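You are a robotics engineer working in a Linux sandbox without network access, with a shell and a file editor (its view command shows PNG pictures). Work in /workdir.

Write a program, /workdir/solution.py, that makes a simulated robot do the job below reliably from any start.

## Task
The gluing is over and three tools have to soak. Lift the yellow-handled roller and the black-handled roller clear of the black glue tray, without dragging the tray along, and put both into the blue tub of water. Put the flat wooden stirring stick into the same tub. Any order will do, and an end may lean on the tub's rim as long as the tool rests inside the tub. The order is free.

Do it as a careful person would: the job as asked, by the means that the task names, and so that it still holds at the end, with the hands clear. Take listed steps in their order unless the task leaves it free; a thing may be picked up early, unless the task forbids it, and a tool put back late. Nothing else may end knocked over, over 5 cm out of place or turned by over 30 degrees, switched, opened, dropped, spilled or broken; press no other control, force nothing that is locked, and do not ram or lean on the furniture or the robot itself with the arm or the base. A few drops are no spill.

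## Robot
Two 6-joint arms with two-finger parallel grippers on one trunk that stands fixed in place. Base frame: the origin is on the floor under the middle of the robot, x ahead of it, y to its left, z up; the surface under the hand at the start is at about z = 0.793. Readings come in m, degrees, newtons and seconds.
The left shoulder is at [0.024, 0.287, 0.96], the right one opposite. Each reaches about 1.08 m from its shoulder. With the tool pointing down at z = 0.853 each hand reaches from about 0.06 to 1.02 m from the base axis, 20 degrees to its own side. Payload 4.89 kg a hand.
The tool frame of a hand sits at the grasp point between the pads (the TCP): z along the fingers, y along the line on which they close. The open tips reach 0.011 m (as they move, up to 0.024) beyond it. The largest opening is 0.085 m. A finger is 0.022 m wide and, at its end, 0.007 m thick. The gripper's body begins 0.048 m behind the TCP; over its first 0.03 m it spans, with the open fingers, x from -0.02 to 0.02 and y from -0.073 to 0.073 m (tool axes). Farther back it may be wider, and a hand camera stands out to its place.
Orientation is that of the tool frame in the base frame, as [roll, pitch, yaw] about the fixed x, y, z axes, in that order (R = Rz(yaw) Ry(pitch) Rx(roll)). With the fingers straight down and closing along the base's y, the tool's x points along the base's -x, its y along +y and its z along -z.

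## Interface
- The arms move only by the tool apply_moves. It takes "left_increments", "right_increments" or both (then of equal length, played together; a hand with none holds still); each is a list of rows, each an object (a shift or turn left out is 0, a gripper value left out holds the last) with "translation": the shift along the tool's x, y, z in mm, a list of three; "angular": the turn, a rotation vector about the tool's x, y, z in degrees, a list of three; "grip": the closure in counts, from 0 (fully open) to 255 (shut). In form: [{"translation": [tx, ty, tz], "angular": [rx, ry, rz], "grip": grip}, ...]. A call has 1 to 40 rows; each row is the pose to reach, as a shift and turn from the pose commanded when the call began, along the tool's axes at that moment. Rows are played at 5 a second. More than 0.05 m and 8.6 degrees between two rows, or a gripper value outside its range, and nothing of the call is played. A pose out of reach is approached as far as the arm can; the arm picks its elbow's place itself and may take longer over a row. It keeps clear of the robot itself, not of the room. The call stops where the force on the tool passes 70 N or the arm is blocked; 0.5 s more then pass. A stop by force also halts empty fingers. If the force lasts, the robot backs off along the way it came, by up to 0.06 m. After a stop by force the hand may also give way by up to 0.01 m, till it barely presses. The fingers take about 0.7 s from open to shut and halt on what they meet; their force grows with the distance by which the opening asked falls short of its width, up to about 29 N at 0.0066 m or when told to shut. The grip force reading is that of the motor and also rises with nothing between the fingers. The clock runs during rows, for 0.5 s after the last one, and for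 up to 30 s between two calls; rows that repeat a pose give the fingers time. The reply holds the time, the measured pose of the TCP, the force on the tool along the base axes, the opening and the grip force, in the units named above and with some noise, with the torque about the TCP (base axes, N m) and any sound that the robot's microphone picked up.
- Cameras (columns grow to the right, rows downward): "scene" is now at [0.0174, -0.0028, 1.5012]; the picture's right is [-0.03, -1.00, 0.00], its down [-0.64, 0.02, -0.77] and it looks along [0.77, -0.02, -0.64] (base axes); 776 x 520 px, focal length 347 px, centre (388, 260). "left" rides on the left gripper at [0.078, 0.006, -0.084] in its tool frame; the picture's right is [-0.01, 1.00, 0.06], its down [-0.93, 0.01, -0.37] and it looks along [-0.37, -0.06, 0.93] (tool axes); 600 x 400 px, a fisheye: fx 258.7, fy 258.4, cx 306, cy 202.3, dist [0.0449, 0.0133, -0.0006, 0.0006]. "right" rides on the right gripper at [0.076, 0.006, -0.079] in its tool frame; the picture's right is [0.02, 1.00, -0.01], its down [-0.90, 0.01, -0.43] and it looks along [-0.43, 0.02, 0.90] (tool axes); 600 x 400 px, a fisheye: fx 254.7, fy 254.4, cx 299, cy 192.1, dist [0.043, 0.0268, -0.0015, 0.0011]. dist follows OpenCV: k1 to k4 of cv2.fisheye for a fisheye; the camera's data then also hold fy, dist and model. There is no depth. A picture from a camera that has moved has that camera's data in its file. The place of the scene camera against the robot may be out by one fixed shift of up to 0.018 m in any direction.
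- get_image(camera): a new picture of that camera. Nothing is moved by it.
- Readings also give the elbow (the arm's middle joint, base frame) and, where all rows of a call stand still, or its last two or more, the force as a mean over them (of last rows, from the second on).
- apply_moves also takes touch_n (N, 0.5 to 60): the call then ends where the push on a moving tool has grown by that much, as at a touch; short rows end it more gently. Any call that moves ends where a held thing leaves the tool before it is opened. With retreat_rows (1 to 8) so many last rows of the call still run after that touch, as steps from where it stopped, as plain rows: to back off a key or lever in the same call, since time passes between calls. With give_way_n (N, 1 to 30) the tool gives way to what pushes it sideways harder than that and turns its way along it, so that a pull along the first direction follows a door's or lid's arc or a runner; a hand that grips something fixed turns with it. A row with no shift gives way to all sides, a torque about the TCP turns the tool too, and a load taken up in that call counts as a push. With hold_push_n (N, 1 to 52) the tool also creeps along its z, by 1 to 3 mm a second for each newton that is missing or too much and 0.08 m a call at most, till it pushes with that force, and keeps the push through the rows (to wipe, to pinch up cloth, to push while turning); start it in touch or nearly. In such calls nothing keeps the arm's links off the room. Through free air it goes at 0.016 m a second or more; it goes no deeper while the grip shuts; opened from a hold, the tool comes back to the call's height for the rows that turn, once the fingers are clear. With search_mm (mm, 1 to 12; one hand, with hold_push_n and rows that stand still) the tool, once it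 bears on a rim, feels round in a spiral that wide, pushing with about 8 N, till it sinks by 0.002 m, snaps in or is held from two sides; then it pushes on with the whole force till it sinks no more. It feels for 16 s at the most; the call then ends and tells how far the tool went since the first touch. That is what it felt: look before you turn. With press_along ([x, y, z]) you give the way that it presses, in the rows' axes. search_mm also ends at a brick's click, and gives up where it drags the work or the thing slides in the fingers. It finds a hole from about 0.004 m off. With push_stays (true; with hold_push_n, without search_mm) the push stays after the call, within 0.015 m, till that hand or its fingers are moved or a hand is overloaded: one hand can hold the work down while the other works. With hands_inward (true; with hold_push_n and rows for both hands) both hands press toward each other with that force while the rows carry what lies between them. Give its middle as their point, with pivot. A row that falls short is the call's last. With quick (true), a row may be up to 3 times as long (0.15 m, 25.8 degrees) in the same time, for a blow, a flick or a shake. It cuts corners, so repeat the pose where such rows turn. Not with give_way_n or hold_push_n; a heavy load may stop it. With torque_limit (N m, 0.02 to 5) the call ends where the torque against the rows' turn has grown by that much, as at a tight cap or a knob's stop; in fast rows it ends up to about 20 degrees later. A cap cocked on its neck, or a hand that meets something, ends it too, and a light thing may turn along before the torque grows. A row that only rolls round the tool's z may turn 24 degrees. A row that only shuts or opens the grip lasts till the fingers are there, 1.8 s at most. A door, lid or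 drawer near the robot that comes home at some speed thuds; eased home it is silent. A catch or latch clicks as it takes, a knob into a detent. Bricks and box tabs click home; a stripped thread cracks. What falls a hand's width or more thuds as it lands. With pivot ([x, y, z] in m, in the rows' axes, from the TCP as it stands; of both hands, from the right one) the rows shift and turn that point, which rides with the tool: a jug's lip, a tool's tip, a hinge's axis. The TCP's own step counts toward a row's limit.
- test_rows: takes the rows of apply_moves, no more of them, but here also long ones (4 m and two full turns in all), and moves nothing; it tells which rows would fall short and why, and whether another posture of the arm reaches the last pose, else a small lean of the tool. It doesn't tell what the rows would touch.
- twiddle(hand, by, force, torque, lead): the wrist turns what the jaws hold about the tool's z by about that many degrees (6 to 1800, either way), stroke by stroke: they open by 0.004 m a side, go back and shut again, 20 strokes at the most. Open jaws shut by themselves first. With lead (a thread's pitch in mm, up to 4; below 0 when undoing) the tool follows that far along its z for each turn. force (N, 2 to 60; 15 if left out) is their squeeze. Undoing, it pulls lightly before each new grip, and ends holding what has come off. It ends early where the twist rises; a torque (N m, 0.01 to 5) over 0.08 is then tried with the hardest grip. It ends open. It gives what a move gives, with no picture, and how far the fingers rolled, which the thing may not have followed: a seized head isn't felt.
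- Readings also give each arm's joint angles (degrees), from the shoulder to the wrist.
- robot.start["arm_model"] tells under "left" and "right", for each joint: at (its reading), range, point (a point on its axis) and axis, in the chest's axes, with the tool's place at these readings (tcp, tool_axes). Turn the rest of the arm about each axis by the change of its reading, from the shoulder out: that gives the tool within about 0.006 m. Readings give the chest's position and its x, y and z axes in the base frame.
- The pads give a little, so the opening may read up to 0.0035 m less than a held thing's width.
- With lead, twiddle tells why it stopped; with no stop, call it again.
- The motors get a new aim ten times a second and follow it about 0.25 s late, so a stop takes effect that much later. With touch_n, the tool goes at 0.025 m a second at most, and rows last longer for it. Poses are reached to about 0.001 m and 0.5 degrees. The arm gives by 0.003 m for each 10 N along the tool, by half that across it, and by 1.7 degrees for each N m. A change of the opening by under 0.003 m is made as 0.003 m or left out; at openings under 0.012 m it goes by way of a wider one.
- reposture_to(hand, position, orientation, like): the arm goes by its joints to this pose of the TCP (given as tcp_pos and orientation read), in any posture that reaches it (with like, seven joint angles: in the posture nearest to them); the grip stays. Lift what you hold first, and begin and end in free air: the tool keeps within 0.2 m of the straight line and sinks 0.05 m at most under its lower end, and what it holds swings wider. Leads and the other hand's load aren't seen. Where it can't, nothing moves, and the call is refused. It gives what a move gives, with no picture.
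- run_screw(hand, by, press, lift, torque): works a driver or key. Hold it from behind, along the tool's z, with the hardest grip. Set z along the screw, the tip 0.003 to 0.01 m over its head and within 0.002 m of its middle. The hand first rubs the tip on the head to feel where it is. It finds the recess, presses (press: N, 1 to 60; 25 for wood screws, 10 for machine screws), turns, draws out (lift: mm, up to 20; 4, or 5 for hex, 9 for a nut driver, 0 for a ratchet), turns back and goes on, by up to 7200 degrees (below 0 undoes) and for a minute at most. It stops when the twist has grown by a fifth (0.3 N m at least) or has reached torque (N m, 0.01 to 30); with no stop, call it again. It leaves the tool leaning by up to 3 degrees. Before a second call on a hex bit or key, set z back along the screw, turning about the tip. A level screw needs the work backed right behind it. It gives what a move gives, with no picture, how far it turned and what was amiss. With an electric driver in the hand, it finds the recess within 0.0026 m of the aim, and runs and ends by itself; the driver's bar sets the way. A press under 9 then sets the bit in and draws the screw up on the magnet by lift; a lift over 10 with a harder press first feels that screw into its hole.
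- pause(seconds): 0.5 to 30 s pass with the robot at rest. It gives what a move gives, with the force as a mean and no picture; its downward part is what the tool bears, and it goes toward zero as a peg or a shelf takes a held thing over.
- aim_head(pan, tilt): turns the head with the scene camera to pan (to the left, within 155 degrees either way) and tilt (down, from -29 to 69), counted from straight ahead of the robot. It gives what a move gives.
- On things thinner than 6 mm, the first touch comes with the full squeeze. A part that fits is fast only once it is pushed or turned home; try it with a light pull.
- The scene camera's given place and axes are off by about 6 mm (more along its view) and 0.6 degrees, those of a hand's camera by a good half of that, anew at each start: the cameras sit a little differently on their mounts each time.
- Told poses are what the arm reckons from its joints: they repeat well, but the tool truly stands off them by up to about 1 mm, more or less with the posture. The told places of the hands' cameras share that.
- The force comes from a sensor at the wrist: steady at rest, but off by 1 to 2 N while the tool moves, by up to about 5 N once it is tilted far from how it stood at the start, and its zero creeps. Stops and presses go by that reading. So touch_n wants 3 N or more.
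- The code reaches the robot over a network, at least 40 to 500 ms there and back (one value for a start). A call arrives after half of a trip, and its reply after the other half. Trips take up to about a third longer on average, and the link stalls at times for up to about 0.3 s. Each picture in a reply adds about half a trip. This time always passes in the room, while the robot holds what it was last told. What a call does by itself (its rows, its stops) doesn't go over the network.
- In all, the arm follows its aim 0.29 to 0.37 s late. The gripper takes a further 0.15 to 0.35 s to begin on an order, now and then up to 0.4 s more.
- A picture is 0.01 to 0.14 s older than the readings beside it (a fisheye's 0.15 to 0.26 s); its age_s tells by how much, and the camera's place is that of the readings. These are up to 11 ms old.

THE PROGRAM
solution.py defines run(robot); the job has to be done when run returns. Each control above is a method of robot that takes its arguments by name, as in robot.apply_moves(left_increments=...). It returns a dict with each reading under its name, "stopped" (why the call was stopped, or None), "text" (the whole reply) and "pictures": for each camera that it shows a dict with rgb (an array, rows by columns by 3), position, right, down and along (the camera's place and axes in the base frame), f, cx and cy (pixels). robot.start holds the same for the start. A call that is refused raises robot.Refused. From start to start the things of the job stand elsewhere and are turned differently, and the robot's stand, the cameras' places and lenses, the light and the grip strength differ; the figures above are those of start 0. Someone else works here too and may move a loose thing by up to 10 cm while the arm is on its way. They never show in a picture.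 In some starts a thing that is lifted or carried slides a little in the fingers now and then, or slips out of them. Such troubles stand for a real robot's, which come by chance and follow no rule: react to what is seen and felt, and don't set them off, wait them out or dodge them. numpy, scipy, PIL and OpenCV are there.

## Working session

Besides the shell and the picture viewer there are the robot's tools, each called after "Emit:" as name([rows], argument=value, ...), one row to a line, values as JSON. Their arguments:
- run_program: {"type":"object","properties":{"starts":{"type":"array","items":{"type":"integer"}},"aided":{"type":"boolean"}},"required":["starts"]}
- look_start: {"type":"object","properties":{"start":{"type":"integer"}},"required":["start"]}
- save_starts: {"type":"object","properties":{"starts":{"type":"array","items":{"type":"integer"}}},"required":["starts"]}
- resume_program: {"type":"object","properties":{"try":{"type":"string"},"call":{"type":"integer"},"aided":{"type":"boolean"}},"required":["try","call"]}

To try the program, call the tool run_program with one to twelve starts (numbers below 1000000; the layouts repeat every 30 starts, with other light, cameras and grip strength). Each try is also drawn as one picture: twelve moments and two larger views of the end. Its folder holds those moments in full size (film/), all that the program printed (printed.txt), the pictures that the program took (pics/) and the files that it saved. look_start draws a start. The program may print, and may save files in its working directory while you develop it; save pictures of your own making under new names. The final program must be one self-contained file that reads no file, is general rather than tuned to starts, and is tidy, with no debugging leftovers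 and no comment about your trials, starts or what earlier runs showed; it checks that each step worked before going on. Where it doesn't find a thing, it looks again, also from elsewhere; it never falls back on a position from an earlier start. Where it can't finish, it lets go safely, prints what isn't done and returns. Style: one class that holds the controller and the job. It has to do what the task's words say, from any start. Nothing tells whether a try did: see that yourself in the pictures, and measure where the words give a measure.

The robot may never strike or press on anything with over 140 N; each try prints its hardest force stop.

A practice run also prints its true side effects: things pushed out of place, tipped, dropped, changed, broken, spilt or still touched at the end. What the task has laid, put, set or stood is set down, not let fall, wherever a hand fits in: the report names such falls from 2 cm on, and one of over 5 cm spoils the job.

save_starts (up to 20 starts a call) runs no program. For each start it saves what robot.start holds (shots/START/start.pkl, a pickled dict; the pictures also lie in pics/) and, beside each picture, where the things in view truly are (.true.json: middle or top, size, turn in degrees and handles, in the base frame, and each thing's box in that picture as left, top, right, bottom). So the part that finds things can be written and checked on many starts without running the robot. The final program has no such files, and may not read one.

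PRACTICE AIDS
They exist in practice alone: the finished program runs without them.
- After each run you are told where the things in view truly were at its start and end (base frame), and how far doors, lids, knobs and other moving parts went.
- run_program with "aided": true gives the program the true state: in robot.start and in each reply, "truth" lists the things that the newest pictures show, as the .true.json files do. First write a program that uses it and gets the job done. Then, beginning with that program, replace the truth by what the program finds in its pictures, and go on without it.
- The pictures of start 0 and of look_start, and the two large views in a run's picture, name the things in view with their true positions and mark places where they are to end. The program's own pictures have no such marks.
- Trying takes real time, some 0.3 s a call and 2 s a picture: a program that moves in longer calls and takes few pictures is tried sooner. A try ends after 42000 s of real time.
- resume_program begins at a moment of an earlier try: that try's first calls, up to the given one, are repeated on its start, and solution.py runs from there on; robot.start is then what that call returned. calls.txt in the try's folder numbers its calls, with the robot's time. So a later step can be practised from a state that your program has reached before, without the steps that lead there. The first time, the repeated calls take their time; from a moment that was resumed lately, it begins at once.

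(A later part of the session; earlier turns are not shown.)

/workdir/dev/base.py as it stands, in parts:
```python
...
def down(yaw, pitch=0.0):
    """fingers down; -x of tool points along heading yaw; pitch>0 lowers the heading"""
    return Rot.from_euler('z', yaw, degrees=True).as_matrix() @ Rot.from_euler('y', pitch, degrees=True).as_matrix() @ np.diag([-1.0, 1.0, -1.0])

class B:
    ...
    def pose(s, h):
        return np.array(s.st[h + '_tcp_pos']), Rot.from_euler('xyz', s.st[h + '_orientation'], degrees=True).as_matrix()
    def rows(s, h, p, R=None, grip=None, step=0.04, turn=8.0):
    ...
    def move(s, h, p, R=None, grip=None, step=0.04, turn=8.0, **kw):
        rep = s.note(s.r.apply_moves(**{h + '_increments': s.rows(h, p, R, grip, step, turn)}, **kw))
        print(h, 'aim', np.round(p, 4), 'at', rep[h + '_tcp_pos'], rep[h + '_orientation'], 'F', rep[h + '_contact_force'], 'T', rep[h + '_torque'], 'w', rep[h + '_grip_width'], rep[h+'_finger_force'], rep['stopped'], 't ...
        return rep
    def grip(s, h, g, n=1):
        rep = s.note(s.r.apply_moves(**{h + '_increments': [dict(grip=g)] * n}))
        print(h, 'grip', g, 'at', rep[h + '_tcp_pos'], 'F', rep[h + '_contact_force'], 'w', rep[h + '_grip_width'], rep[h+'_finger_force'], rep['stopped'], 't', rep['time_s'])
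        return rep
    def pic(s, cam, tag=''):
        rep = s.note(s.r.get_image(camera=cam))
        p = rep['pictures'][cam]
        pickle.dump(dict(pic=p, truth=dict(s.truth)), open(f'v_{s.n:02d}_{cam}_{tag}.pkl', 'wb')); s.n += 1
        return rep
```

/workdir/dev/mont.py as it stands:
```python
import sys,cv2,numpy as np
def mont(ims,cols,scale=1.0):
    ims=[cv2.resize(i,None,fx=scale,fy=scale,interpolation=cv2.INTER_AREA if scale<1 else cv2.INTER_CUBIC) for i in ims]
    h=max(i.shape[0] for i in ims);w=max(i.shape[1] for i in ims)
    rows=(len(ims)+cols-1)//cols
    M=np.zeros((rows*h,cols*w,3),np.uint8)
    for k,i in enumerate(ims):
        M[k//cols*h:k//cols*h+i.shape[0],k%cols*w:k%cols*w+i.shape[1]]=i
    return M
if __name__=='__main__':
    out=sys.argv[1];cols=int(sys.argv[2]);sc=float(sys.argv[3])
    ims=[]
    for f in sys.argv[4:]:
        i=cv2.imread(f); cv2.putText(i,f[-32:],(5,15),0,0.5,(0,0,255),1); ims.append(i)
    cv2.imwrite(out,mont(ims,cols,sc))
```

Emit:
run_program(starts=[3], aided=true)

```text
start 3: the program ran to its end; ended at 83 s after 64 calls; force stops 0; side effects: none; picture: runs/003_start3/film.png
truly, at the start (base frame, m): yellow glue roller middle [0.799, 0.196, 0.85], turned -90.0 degrees; rinsing tub middle [0.532, 0.105, 0.837], turned 55.0 degrees; black glue roller middle [0.8, 0.29, 0.85], turned -90.0 degrees; stirring stick middle [0.588, -0.261, 0.799], turned -96.0 degrees
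truly, at the end (base frame, m): yellow glue roller middle [0.574, 0.123, 0.867], turned 139.0 degrees; rinsing tub middle [0.532, 0.105, 0.837], turned 55.0 degrees; black glue roller middle [0.506, 0.079, 0.869], turned -35.0 degrees; stirring stick middle [0.528, 0.098, 0.831], turned -171.0 degrees; roller nap middle [0.561, 0.182, 0.839], turned to -21.0 degrees (shut 0.0, open 360.0); roller nap middle [0.51, 0.026, 0.834], turned to -20.0 degrees (shut 0.0, open 360.0); paper strip middle [0.861, 0.13, 0.798], its own corners [[0.696, 0.121, 0.798], [1.026, 0.115, 0.798], [1.027, 0.14, 0.798], [0.697, 0.146, 0.797]], 100% lying open; orange squeegee middle [0.77, -0.053, 0.8], turned -68.0 degrees; glue tray middle [0.898, 0.258, 0.82], turned -90.0 degrees; paper strip middle [0.861, 0.096, 0.798], its own corners [[0.696, 0.085, 0.797], [1.026, 0.083, 0.798], [1.026, 0.108, 0.797], [0.696, 0.11, 0.797]], 100% lying open; paper strip middle [0.86, 0.058, 0.798], its own corners [[0.695, 0.049, 0.798], [1.025, 0.043, 0.797], [1.026, 0.068, 0.797], [0.696, 0.074, 0.798]], 100% lying open; paper strip middle [0.86, 0.024, 0.798], its own corners [[0.695, 0.013, 0.797], [1.025, 0.011, 0.798], [1.025, 0.036, 0.798], [0.695, 0.038, 0.798]], 100% lying open; stationery drawer middle [0.595, -0.033, 0.699], slid to 0.0 (shut 0.0, open 0.3); rubber stamp middle [0.734, -0.507, 0.836], turned -91.0 degrees; steel spacing ruler middle [0.863, -0.125, 0.798], turned -1.0 degrees; plain gift box middle [0.881, -0.287, 0.933], turned -95.0 degrees
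truly, parts that move: tool drawer slides from 0 (shut) to 300 (open) mm: 0 at the start, 0 to 0 on the way, 0 at the end; stationery drawer slides from 0 (shut) to 300 (open) mm: 0 at the start, 0 to 0 on the way, 0 at the end; ribbon drawer slides from 0 (shut) to 300 (open) mm: 0 at the start, 0 to 0 on the way, 0 at the end; roller nap turns from 0 (shut) to 360 (open) degrees: -1.5 at the start, -39.2 to 21.2 on the way, -39.2 at the end; roller nap turns from 0 (shut) to 360 (open) degrees: -1.6 at the start, -2.4 to -1.6 on the way, -2.4 at the end; roller nap turns from 0 (shut) to 360 (open) degrees: -1.5 at the start, -1.5 to -1.5 on the way, -1.5 at the end; roller nap turns from 0 (shut) to 360 (open) degrees: -2.1 at the start, -2.1 to -2.1 on the way, -2.1 at the end; roller nap turns from 0 (shut) to 360 (open) degrees: -2.1 at the start, -2.1 to -2.1 on the way, -2.1 at the end
0.0, 0.09, 0.0] w 0.0171 92.5 None t 63.1
       yellow glue roller [0.799, 0.194, 0.86] -90.0 2 [0.847, 0.874]
       glue tray [0.898, 0.258, 0.82] -90.0 0 [0.797, 0.843]
left aim [0.7205 0.2045 0.877 ] at [0.7205, 0.2046, 0.8774] [-179.6, -0.4, 179.9] F [-0.1, 0.3, -1.0] T [-0.03, 0.02, -0.01] w 0.0171 92.9 None t 64.4
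       yellow glue roller [0.798, 0.194, 0.87] -90.0 3 [0.855, 0.885]
       glue tray [0.898, 0.258, 0.82] -90.0 0 [0.797, 0.843]
left aim [0.7205 0.2045 0.897 ] at [0.7212, 0.204, 0.8966] [179.9, -0.3, -179.6] F [-0.1, 0.2, -0.8] T [-0.02, 0.03, -0.01] w 0.0171 92.8 None t 65.9
       yellow glue roller [0.799, 0.194, 0.89] -90.0 3 [0.875, 0.904]
       glue tray [0.898, 0.258, 0.82] -90.0 0 [0.797, 0.843]
left aim [0.7205 0.2045 0.937 ] at [0.7192, 0.2046, 0.937] [-180.0, 0.1, 179.9] F [0.5, 0.1, -1.1] T [0.0, 0.11, 0.01] w 0.0171 93.0 None t 68.4
       yellow glue roller [0.797, 0.194, 0.93] -90.0 2 [0.917, 0.944]
       glue tray [0.898, 0.258, 0.82] -90.0 0 [0.797, 0.843]
[0.3, 0.2, -1.3] [-0.02, 0.08, 0.0]
       yellow glue roller [0.797, 0.194, 0.93] -90.0 2 [0.917, 0.944]
       glue tray [0.898, 0.258, 0.82] -90.0 0 [0.797, 0.843]
left aim [0.6307 0.1762 0.987 ] at [0.631, 0.1763, 0.9871] [179.9, -22.4, 54.8] F [1.0, 1.1, -1.9] T [-0.03, 0.12, -0.01] w 0.0171 93.0 None t 74.2
       yellow glue roller [0.582, 0.126, 0.951] 145.0 25 [0.891, 1.011]
left aim [0.6307 0.1762 0.927 ] at [0.6307, 0.1766, 0.9268] [179.7, -21.9, 55.0] F [1.0, 0.9, -1.2] T [-0.05, 0.14, 0.01] w 0.0171 92.8 None t 75.7
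       yellow glue roller [0.582, 0.126, 0.892] 145.0 24 [0.832, 0.951]
left aim [0.6307 0.1762 0.877 ] at [0.6307, 0.1759, 0.9035] [-180.0, -21.6, 54.9] F [1.0, 0.8, -0.4] T [-0.21, 0.28, 0.02] w 0.0171 92.9 stopped in row 14 (left hand): the force on the tool changed by as much as was asked; the commanded pose now lies on the row's line, as far along as the tool got t 79.2
       yellow glue roller [0.582, 0.125, 0.869] 145.0 24 [0.81, 0.927]
       rinsing tub [0.532, 0.105, 0.837] 55.0 0 [0.797, 0.877]
left grip 105 at [0.6307, 0.1758, 0.9037] F [0.8, 0.9, -1.1] w 0.0501 0.0 None t 80.7
       yellow glue roller [0.574, 0.123, 0.867] 139.0 19 [0.818, 0.916]
left aim [0.6094 0.1458 0.9967] at [0.6095, 0.1454, 0.9954] [179.9, -21.7, 54.9] F [0.8, 1.6, -1.8] T [-0.09, 0.09, -0.02] w 0.0501 0.0 None t 82.0
       yellow glue roller [0.574, 0.123, 0.867] 139.0 19 [0.819, 0.915]
       rinsing tub [0.532, 0.105, 0.837] 55.0 0 [0.797, 0.877]
```

```bash
cd /workdir/runs/003_start3 && head -62 printed.txt | sed 's/stopped in row.*got/STOP/' | cut -c1-190; python3 ../../dev/mont.py ../../dev/m1.png 3 1 $(ls pics/*[tf]t.png pics/*ht.png | sort | sed -n '3p;5p;6p;7p;8p;9p;11p;18p;19p')
```

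```text
left aim [0.55 0.5  1.1 ] at [0.55, 0.5007, 1.1002] [-179.8, 0.1, 180.0] F [0.1, -0.5, 0.3] T [0.08, -0.01, 0.0] w 0.0851 0.0 None t 2.1
right aim [ 0.588 -0.261  0.947] at [0.5883, -0.261, 0.9472] [179.9, 0.1, -96.0] F [-0.5, 0.8, -0.5] T [-0.11, -0.05, 0.02] w 0.04 0.0 None t 5.0
right aim [ 0.588 -0.261  0.832] at [0.5874, -0.2612, 0.8322] [-180.0, 0.0, -96.1] F [0.0, 0.1, -0.3] T [0.0, 0.02, 0.02] w 0.04 0.1 None t 6.3
right aim [ 0.588 -0.261  0.797] at [0.5874, -0.2613, 0.8197] [-180.0, 0.0, -96.1] F [0.2, 0.1, 0.5] T [0.0, 0.02, 0.03] w 0.04 0.5 STOP t 8.5
touch at 0.022699999999999942
right aim [ 0.5874 -0.2613  0.8232] at [0.5875, -0.2613, 0.8231] [-180.0, 0.0, -96.1] F [0.4, 0.3, 0.3] T [-0.02, 0.06, 0.01] w 0.04 0.0 None t 9.4
right grip 255 at [0.5875, -0.2613, 0.8232] F [0.6, -0.4, 0.1] w 0.0179 92.6 None t 11.1
       stirring stick [0.587, -0.261, 0.799] -96.0 0 [0.797, 0.801]
right aim [ 0.588 -0.261  0.927] at [0.5877, -0.2607, 0.9268] [179.9, 0.0, -96.1] F [0.4, 0.4, -1.4] T [-0.06, 0.06, 0.01] w 0.0179 92.6 None t 12.6
       stirring stick [0.587, -0.261, 0.903] -96.0 0 [0.901, 0.905]
right aim [0.532 0.105 0.927] at [0.5332, 0.1055, 0.9264] [-179.8, -0.1, -160.1] F [-0.2, 0.1, 0.3] T [-0.01, -0.02, 0.0] w 0.0179 92.8 None t 15.6
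       stirring stick [0.533, 0.105, 0.903] -160.0 0 [0.9, 0.905]
right aim [0.532 0.105 0.842] at [0.5323, 0.1054, 0.8422] [180.0, 0.5, -160.1] F [-0.4, 0.7, 0.0] T [-0.08, -0.03, 0.01] w 0.0179 92.8 None t 17.4
right aim [0.532 0.105 0.797] at [0.5321, 0.1047, 0.8271] [179.8, 0.1, -160.1] F [-0.2, -0.7, 0.9] T [0.11, -0.03, 0.02] w 0.0179 92.7 STOP t 20.1
touch at 0.030099999999999905
       stirring stick [0.532, 0.105, 0.803] -160.0 0 [0.801, 0.806]
right aim [0.5321 0.1047 0.8301] at [0.5323, 0.1046, 0.8304] [-179.7, -0.2, -160.1] F [-0.2, -0.6, -0.2] T [0.09, 0.0, -0.01] w 0.0179 92.4 None t 21.2
right grip 150 at [0.5323, 0.1047, 0.8305] F [-0.1, -0.8, -0.1] w 0.0353 0.2 None t 22.5
right aim [0.532 0.105 0.947] at [0.5321, 0.1046, 0.9466] [179.8, -0.1, -160.1] F [0.2, 0.5, -0.5] T [-0.08, 0.05, 0.0] w 0.0353 0.1 None t 23.8
       stirring stick [0.533, 0.101, 0.831] -162.0 5 [0.822, 0.841]
right aim [ 0.5  -0.3   1.05] at [0.5016, -0.3006, 1.05] [-179.5, 20.1, -89.6] F [0.4, 1.4, -0.2] T [-0.17, 0.09, 0.01] w 0.0353 0.2 None t 26.8
left aim [0.7215 0.2985 0.987 ] at [0.7215, 0.2977, 0.9871] [179.9, -0.1, -180.0] F [-0.4, 0.3, 0.5] T [-0.04, -0.05, 0.01] w 0.0552 0.0 None t 29.1
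left aim [0.7215 0.2985 0.857 ] at [0.7216, 0.2988, 0.8572] [180.0, 0.0, -180.0] F [0.0, 0.3, 0.7] T [-0.03, 0.0, 0.0] w 0.0552 0.0 None t 31.2
left grip 255 at [0.7215, 0.2988, 0.8573] F [0.1, 0.2, 1.0] w 0.0171 92.5 None t 33.3
       black glue roller [0.8, 0.289, 0.85] -90.0 2 [0.837, 0.863]
       glue tray [0.898, 0.258, 0.82] -90.0 0 [0.797, 0.843]
left aim [0.7215 0.2985 0.86  ] at [0.7212, 0.2986, 0.8595] [180.0, -0.1, -180.0] F [-0.2, 0.3, -0.5] T [-0.05, 0.03, -0.01] w 0.0171 93.0 None t 34.2
       black glue roller [0.8, 0.289, 0.852] -90.0 2 [0.839, 0.866]
       glue tray [0.898, 0.258, 0.82] -90.0 0 [0.797, 0.843]
left aim [0.7215 0.2985 0.863 ] at [0.7219, 0.2983, 0.8629] [180.0, -0.1, -180.0] F [0.2, -0.2, -0.5] T [0.04, 0.09, -0.01] w 0.0171 92.3 None t 35.1
       black glue roller [0.8, 0.288, 0.856] -90.0 2 [0.842, 0.869]
       glue tray [0.898, 0.258, 0.82] -90.0 0 [0.797, 0.843]
left aim [0.7215 0.2985 0.867 ] at [0.7218, 0.2986, 0.8672] [-179.9, 0.4, -180.0] F [0.4, 0.1, -1.0] T [-0.01, 0.1, 0.0] w 0.0171 93.0 None t 36.0
       black glue roller [0.8, 0.288, 0.861] -90.0 2 [0.848, 0.873]
       glue tray [0.898, 0.258, 0.82] -90.0 0 [0.797, 0.843]
left aim [0.7215 0.2985 0.877 ] at [0.7207, 0.2988, 0.8772] [180.0, -0.2, 180.0] F [-0.6, 0.1, -1.3] T [-0.01, -0.02, -0.01] w 0.0171 93.0 None t 37.1
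       black glue roller [0.799, 0.288, 0.87] -90.0 2 [0.856, 0.884]
       glue tray [0.898, 0.258, 0.82] -90.0 0 [0.797, 0.843]
left aim [0.7215 0.2985 0.897 ] at [0.7214, 0.2985, 0.8968] [-179.9, 0.2, 180.0] F [0.0, 0.2, -1.3] T [-0.01, 0.07, -0.02] w 0.0171 92.6 None t 38.6
       black glue roller [0.8, 0.288, 0.89] -90.0 2 [0.877, 0.903]
       glue tray [0.898, 0.258, 0.82] -90.0 0 [0.797, 0.843]
left aim [0.7215 0.2985 0.937 ] at [0.7219, 0.2984, 0.9374] [180.0, -0.3, -180.0] F [0.1, -0.1, -0.7] T [0.02, 0.07, 0.0] w 0.0171 92.3 None t 41.1
       black glue roller [0.8, 0.288, 0.93] -90.0 2 [0.916, 0.944]
       glue tray [0.898, 0.258, 0.82] -90.0 0 [0.797, 0.843]
[0.0, -0.4, -1.0] [0.07, 0.06, 0.0]
       black glue roller [0.8, 0.288, 0.93] -90.0 2 [0.916, 0.944]
       glue tray [0.898, 0.258, 0.82] -90.0 0 [0.797, 0.843]
left aim [0.4513 0.0212 0.987 ] at [0.4506, 0.0211, 0.9855] [-180.0, -21.7, -124.9] F [-1.0, 0.1, 0.3] T [-0.02, -0.15, 0.07] w 0.0171 93.0 None t 45.7
       black glue roller [0.499, 0.073, 0.95] -35.0 24 [0.892, 1.008]
left aim [0.4513 0.0212 0.927 ] at [0.4523, 0.0208, 0.9269] [-179.7, -22.2, -125.2] F [-1.2, -0.5, 1.1] T [0.1, -0.19, 0.07] w 0.0171 92.4 None t 47.0
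       black glue roller [0.501, 0.072, 0.891] -35.0 24 [0.832, 0.95]
left aim [0.4513 0.0212 0.877 ] at [0.4518, 0.0223, 0.9037] [-180.0, -21.7, -125.1] F [-1.0, -0.8, 2.3] T [0.32, -0.34, 0.02] w 0.0171 92.5 STOP t 50.6
       black glue roller [0.501, 0.074, 0.868] -35.0 24 [0.81, 0.926]
       rinsing tub [0.532, 0.105, 0.837] 55.0 0 [0.797, 0.877]
left grip 105 at [0.4517, 0.0222, 0.9035] F [-0.7, -0.1, 1.5] w 0.0504 0.0 None t 52.3
       black glue roller [0.505, 0.079, 0.867] -36.0 18 [0.817, 0.918]
left aim [0.4731 0.0531 0.9962] at [0.473, 0.0523, 0.9961] [-179.7, -22.0, -125.2] F [-0.9, -0.4, 1.5] T [0.08, -0.19, 0.03] w 0.0504 0.0 None t 53.6
       black glue roller [0.505, 0.078, 0.87] -35.0 17 [0.822, 0.917]
       rinsing tub [0.532, 0.105, 0.837] 55.0 0 [0.797, 0.877]
left aim [0.7205 0.2045 0.987 ] at [0.7206, 0.2043, 0.987] [180.0, -0.6, 179.8] F [-0.1, -0.2, -0.2] T [0.02, -0.02, 0.0] w 0.0552 0.4 None t 56.4
left aim [0.7205 0.2045 0.857 ] at [0.7213, 0.205, 0.856] [-179.9, 0.3, -179.6] F [0.5, 0.3, 0.6] T [-0.03, 0.07, 0.01] w 0.0552 0.0 None t 58.5
left grip 255 at [0.7215, 0.2051, 0.8562] F [0.3, -0.1, 0.7] w 0.0171 92.5 None t 60.3
```

View /workdir/dev/m1.png

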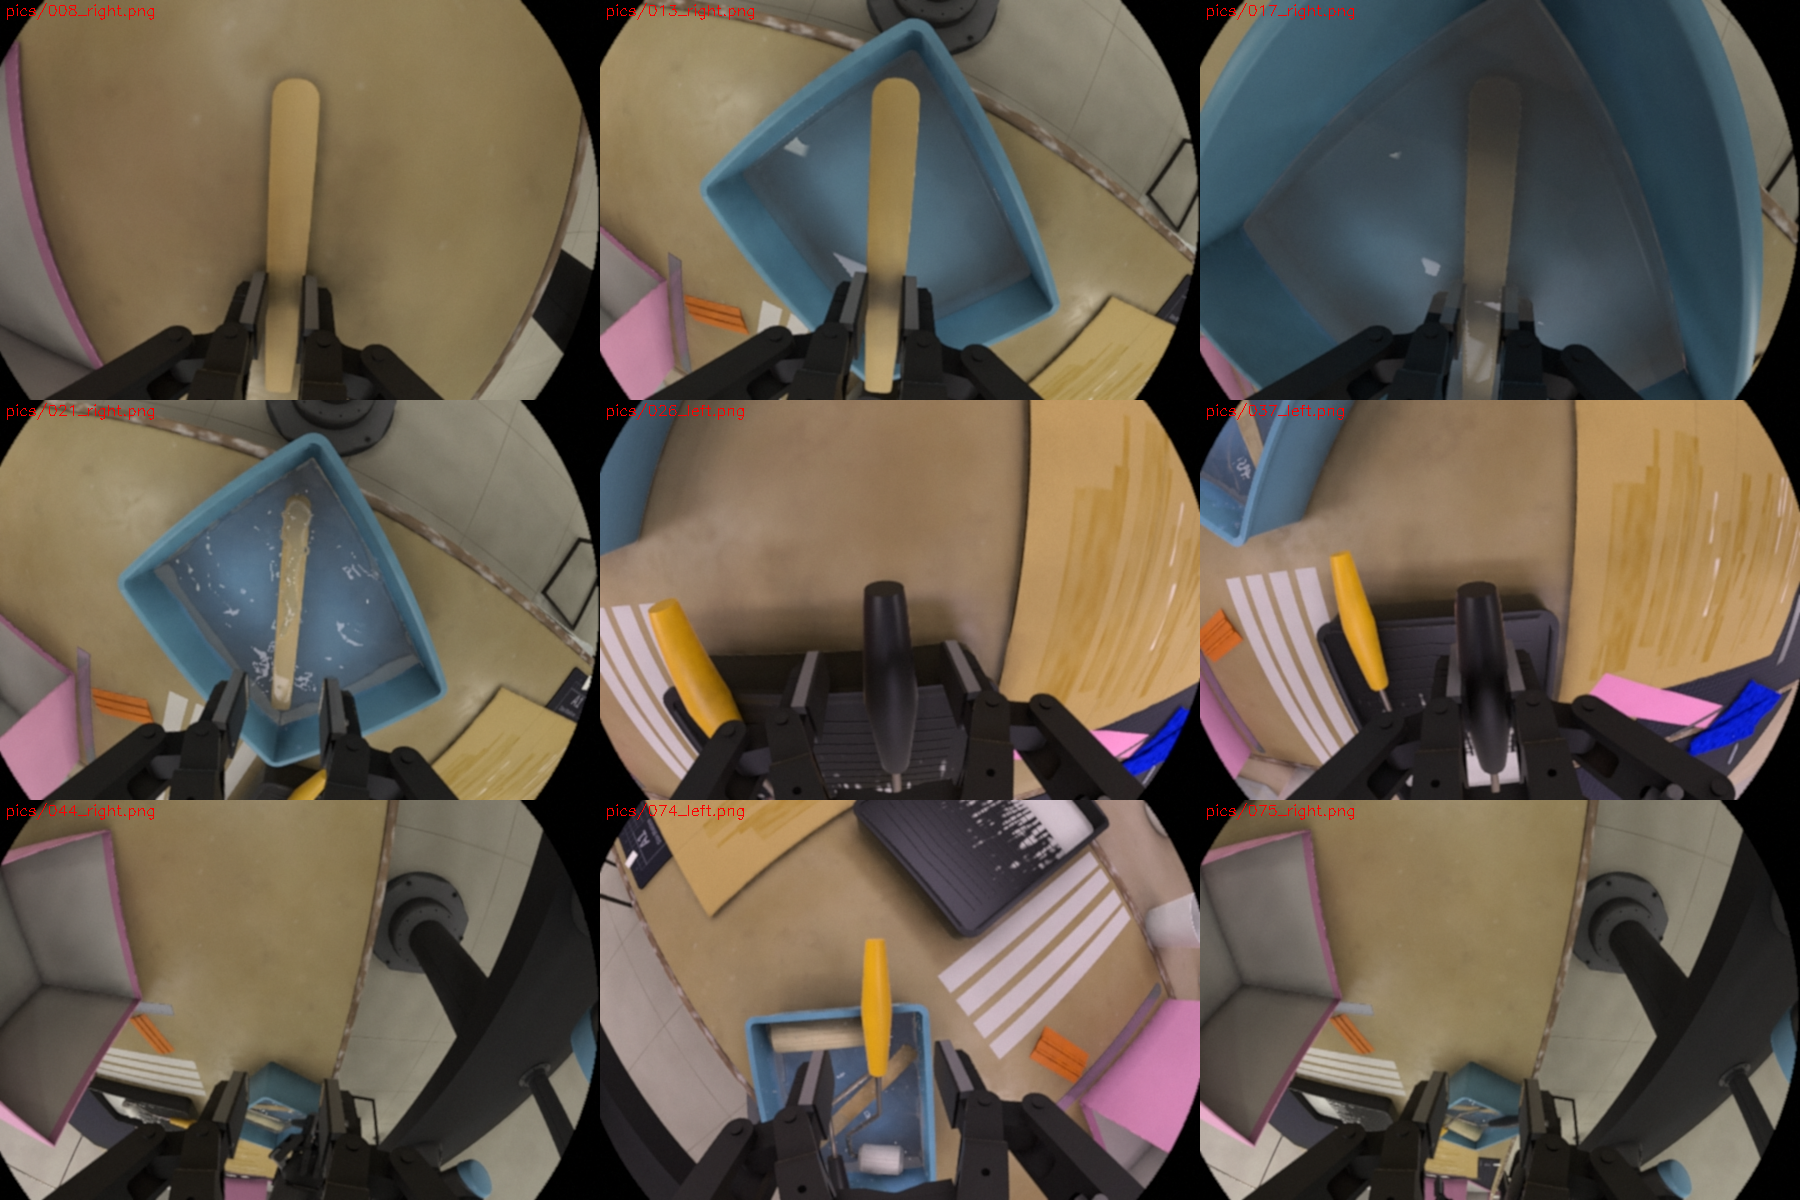

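View /workdir/runs/003_start3/film.png

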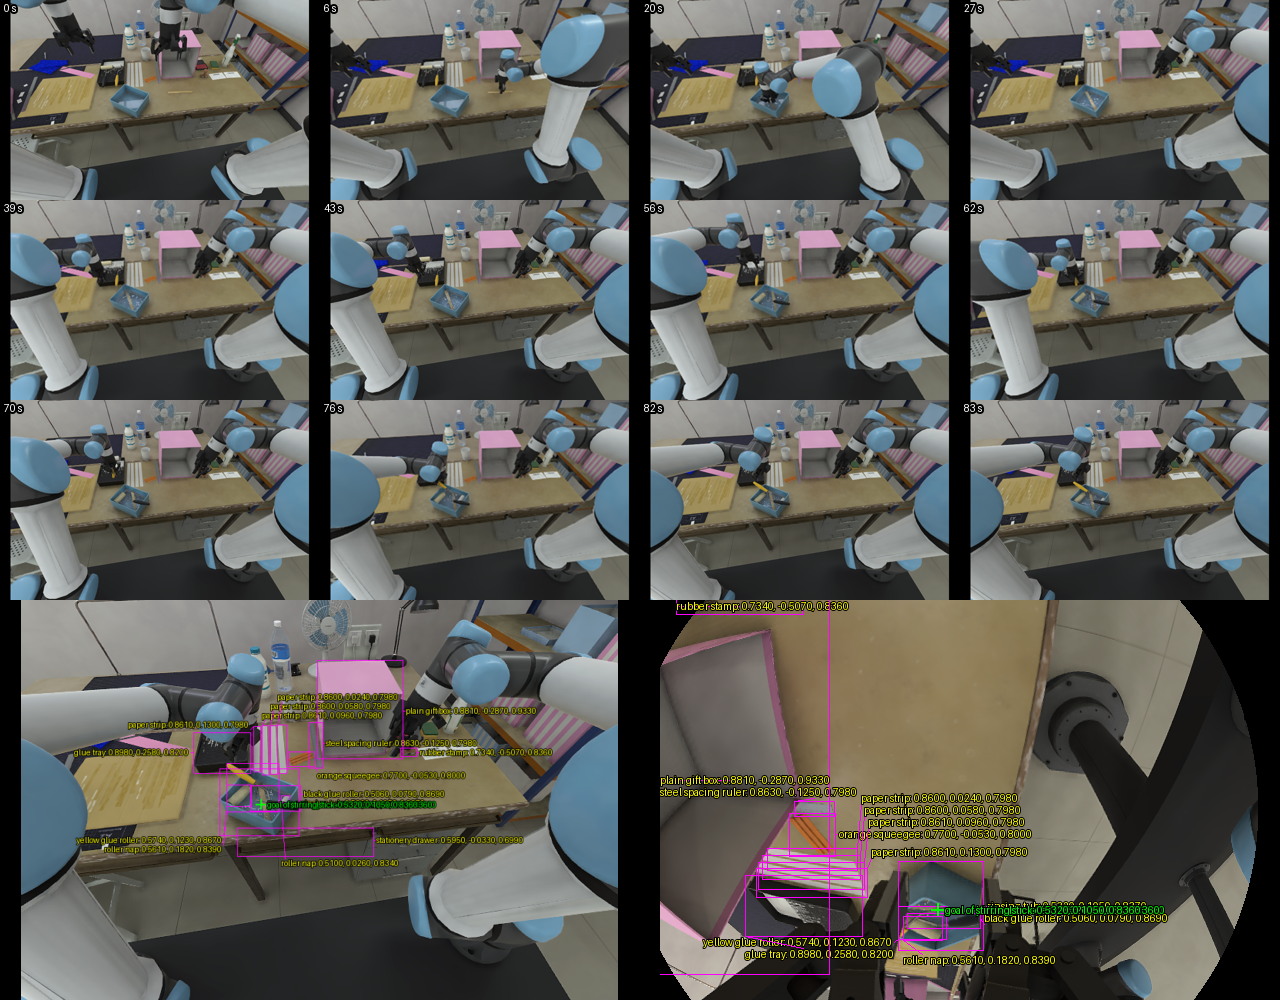

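```bash
cd /workdir && sed -i 's/^        print(h, /        s.log(h, /' dev/base.py && cat >> dev/base.py <<'E'
    def log(s, *a):
        with open('log.txt', 'a') as f: print(*a, file=f)

def cnt(w): return int(np.clip((0.0853 - w) / 0.0853 * 255, 0, 255))
def hv(a): return np.array([np.cos(np.radians(a)), np.sin(np.radians(a)), 0.0])
Z = np.array([0, 0, 1.0])
def wrap(a, m=360): return (a + m / 2) % m - m / 2
E
cat dev/base.py > solution.py; cat >> solution.py <<'E'

def run(robot):
    b = B(robot)
    N = ['stirring stick', 'rinsing tub', 'black glue roller', 'yellow glue roller', 'glue tray']
    last = {}
    note0 = b.note
    held = {}
    def note(rep):
        note0(rep)
        for n in N:
            o = b.truth.get(n)
            if not o: continue
            c = np.array(o['centre'])
            if n in held:
                p, R = b.pose(held[n]); c = R.T @ (c - p)
            if n in last and np.linalg.norm(c - last[n]) > 0.0025:
                b.log('   CHANGE', 'held' if n in held else 'free', n, np.round(last[n], 3), np.round(c, 3), o['centre'], o['yaw'], o['tilt'])
                last[n] = c
            last.setdefault(n, c)
        return rep
    b.note = note; note(robot.start)
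    z0 = b.truth['rinsing tub']['foot_top_z'][0]
    def cen(n):
        c = np.array(b.truth[n]['centre']); c[2] = z0; return c
    b.note(robot.apply_moves(left_increments=b.rows('left', [0.72, 0.28, z0 + 0.32], down(0), step=1e-9)[3::4], right_increments=b.rows('right', [0.57, -0.3, z0 + 0.33], down(0), step=1e-9)[3::4]))
    b.pic('left', 'survey'); b.pic('right', 'survey')
    b.move('left', [0.62, 0.5, z0 + 0.32], down(0)); b.pic('left', 'park')
    b.note(robot.aim_head(pan=0, tilt=48)); b.pic('scene', 'survey')
    S = 'stirring stick'; TUB = 'rinsing tub'
    for attempt in range(3):
        for hgt in (0.14, 0.045):
            while True:
                c = cen(S); a = wrap(b.truth[S]['yaw'], 180)
                b.move('right', c + Z * hgt, down(a), cnt(0.085 if hgt > 0.1 else 0.04)); b.pic('right', 'stick%d' % (hgt * 1000))
                if np.linalg.norm(cen(S) - c) < 0.004: break
        b.move('right', c + Z * 0.01, down(a), touch_n=4, step=0.002)
        p, R = b.pose('right'); b.log('touch at', p[2] - z0)
        b.move('right', p + Z * 0.0025, down(a))
        b.grip('right', 255); held[S] = 'right'; last.pop(S); b.note(b.st)
        b.move('right', c + Z * 0.14, down(a)); b.pic('right', 'stickheld')
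        if b.st['right_grip_width'] > 0.01:
            while True:
                tc = cen(TUB); a2 = min([wrap(b.truth[TUB]['yaw'] + s * 35 - a, 180) for s in (1, -1)], key=lambda d: abs(d + a / 2)) + a
                b.move('right', tc + Z * 0.14, down(a2)); b.pic('right', 'sticktub')
                if np.linalg.norm(cen(TUB) - tc) < 0.004: break
        if b.st['right_grip_width'] > 0.01:
            b.move('right', tc + Z * 0.05, down(a2), touch_n=4, step=0.005)
        ok = b.st['right_grip_width'] > 0.01
        held.pop(S); last.pop(S)
        b.grip('right', cnt(0.035)); p, R = b.pose('right')
        b.move('right', [p[0], p[1], z0 + 0.2], R); b.grip('right', 0); b.pic('right', 'stickafter')
        if ok: break
        print('lost', S, b.truth[S]); b.pic('scene', 'lost')
        if b.truth[S]['centre'][2] > z0 + 0.005: break
    b.move('right', [0.5, -0.42, z0 + 0.3], down(60, -10))
    for name, side, flip in (('black glue roller', 0.02, 0), ('yellow glue roller', 0.043, 180)):
      for attempt in range(2):
        u = -0.015; tag = name[:3]
        def where():
            o = b.truth[name]; a = wrap(o['yaw'] + 90)
            return np.array(o['centre']) + hv(a + 90) * 0.0075 + hv(a) * (u - 0.0635) + Z * 0.002, a
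        g, a = where(); rev = abs(a) > 100; ah = wrap(a + 180) if rev else a; sg = -1 if rev else 1
        b.move('left', g + hv(a) * 0.07 + Z * 0.17 + [0, 0.06, 0], down(ah, 10), 0); b.pic('left', tag + 'A')
        b.move('left', g + hv(a) * 0.07 + Z * 0.15 - [0, 0.04, 0], down(ah, 10), 0); b.pic('left', tag + 'B')
        while True:
            g, a = where(); ah = wrap(a + 180) if rev else a
            b.move('left', g + Z * 0.06, down(ah), cnt(0.055)); b.pic('left', tag + 'pre')
            if np.linalg.norm(where()[0] - g) < 0.004: break
        g[2] = max(g[2] + 0.008, z0 + 0.027)
        b.move('left', g, down(ah), step=0.005, touch_n=4)
        b.grip('left', 255); held[name] = 'left'; last.pop(name); b.note(b.st)
        b.move('left', g + Z * 0.02, down(ah), step=0.005)
        b.move('left', [g[0], g[1], z0 + 0.19], down(ah)); b.pic('left', tag + 'held'); b.pic('scene', tag + 'held')
        if b.st['left_grip_width'] > 0.01:
            while True:
                tc = cen(TUB)
                a2 = wrap(b.truth[TUB]['yaw'], 180) + flip
                ah2 = wrap(a2 + (180 if rev else 0) + 30) - 30
                ah2 = np.clip(ah2, -190, 128)
                nap = tc + hv(a2) * 0.069 + hv(a2 + 90) * side + Z * 0.034
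                L = 0.185 - u
                R = down(ah2, sg * 17)
                tcp = nap - R @ np.array([-sg * L, 0, 0.008 + L * np.sin(np.radians(2))])
                p, R0 = b.pose('left')
                if abs(ah2 - ah) > 90: b.move('left', (p + [tcp[0], tcp[1], z0 + 0.19]) / 2, down((ah + ah2) / 2))
                ah = ah2
                b.move('left', [tcp[0], tcp[1], z0 + 0.19], R); b.pic('left', tag + 'tub')
                if np.linalg.norm(cen(TUB) - tc) < 0.004: break
            b.pic('right', tag + 'tub'); b.pic('scene', tag + 'tub')
        if b.st['left_grip_width'] > 0.01:
            b.move('left', tcp - Z * 0.015, R, step=0.004, touch_n=3)
        ok = b.st['left_grip_width'] > 0.01
        held.pop(name); last.pop(name); b.note(b.st)
        b.grip('left', cnt(0.05))
        p, R = b.pose('left')
        b.move('left', p - R[:, 2] * 0.1, R)
        if ok:
            b.move('left', cen(TUB) + Z * 0.25, down(ah / 2), 0)
            b.move('left', cen(TUB) + Z * 0.25 + [0.03, 0, 0], down(0)); b.pic('left', tag + 'after'); break
        b.move('left', b.pose('left')[0], down(ah / 2), 0)
        b.pic('left', 'lost'); b.pic('scene', 'lost'); print('lost', name, b.truth[name])
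    b.pic('scene', 'end')
E
```

```text
(no output)
```

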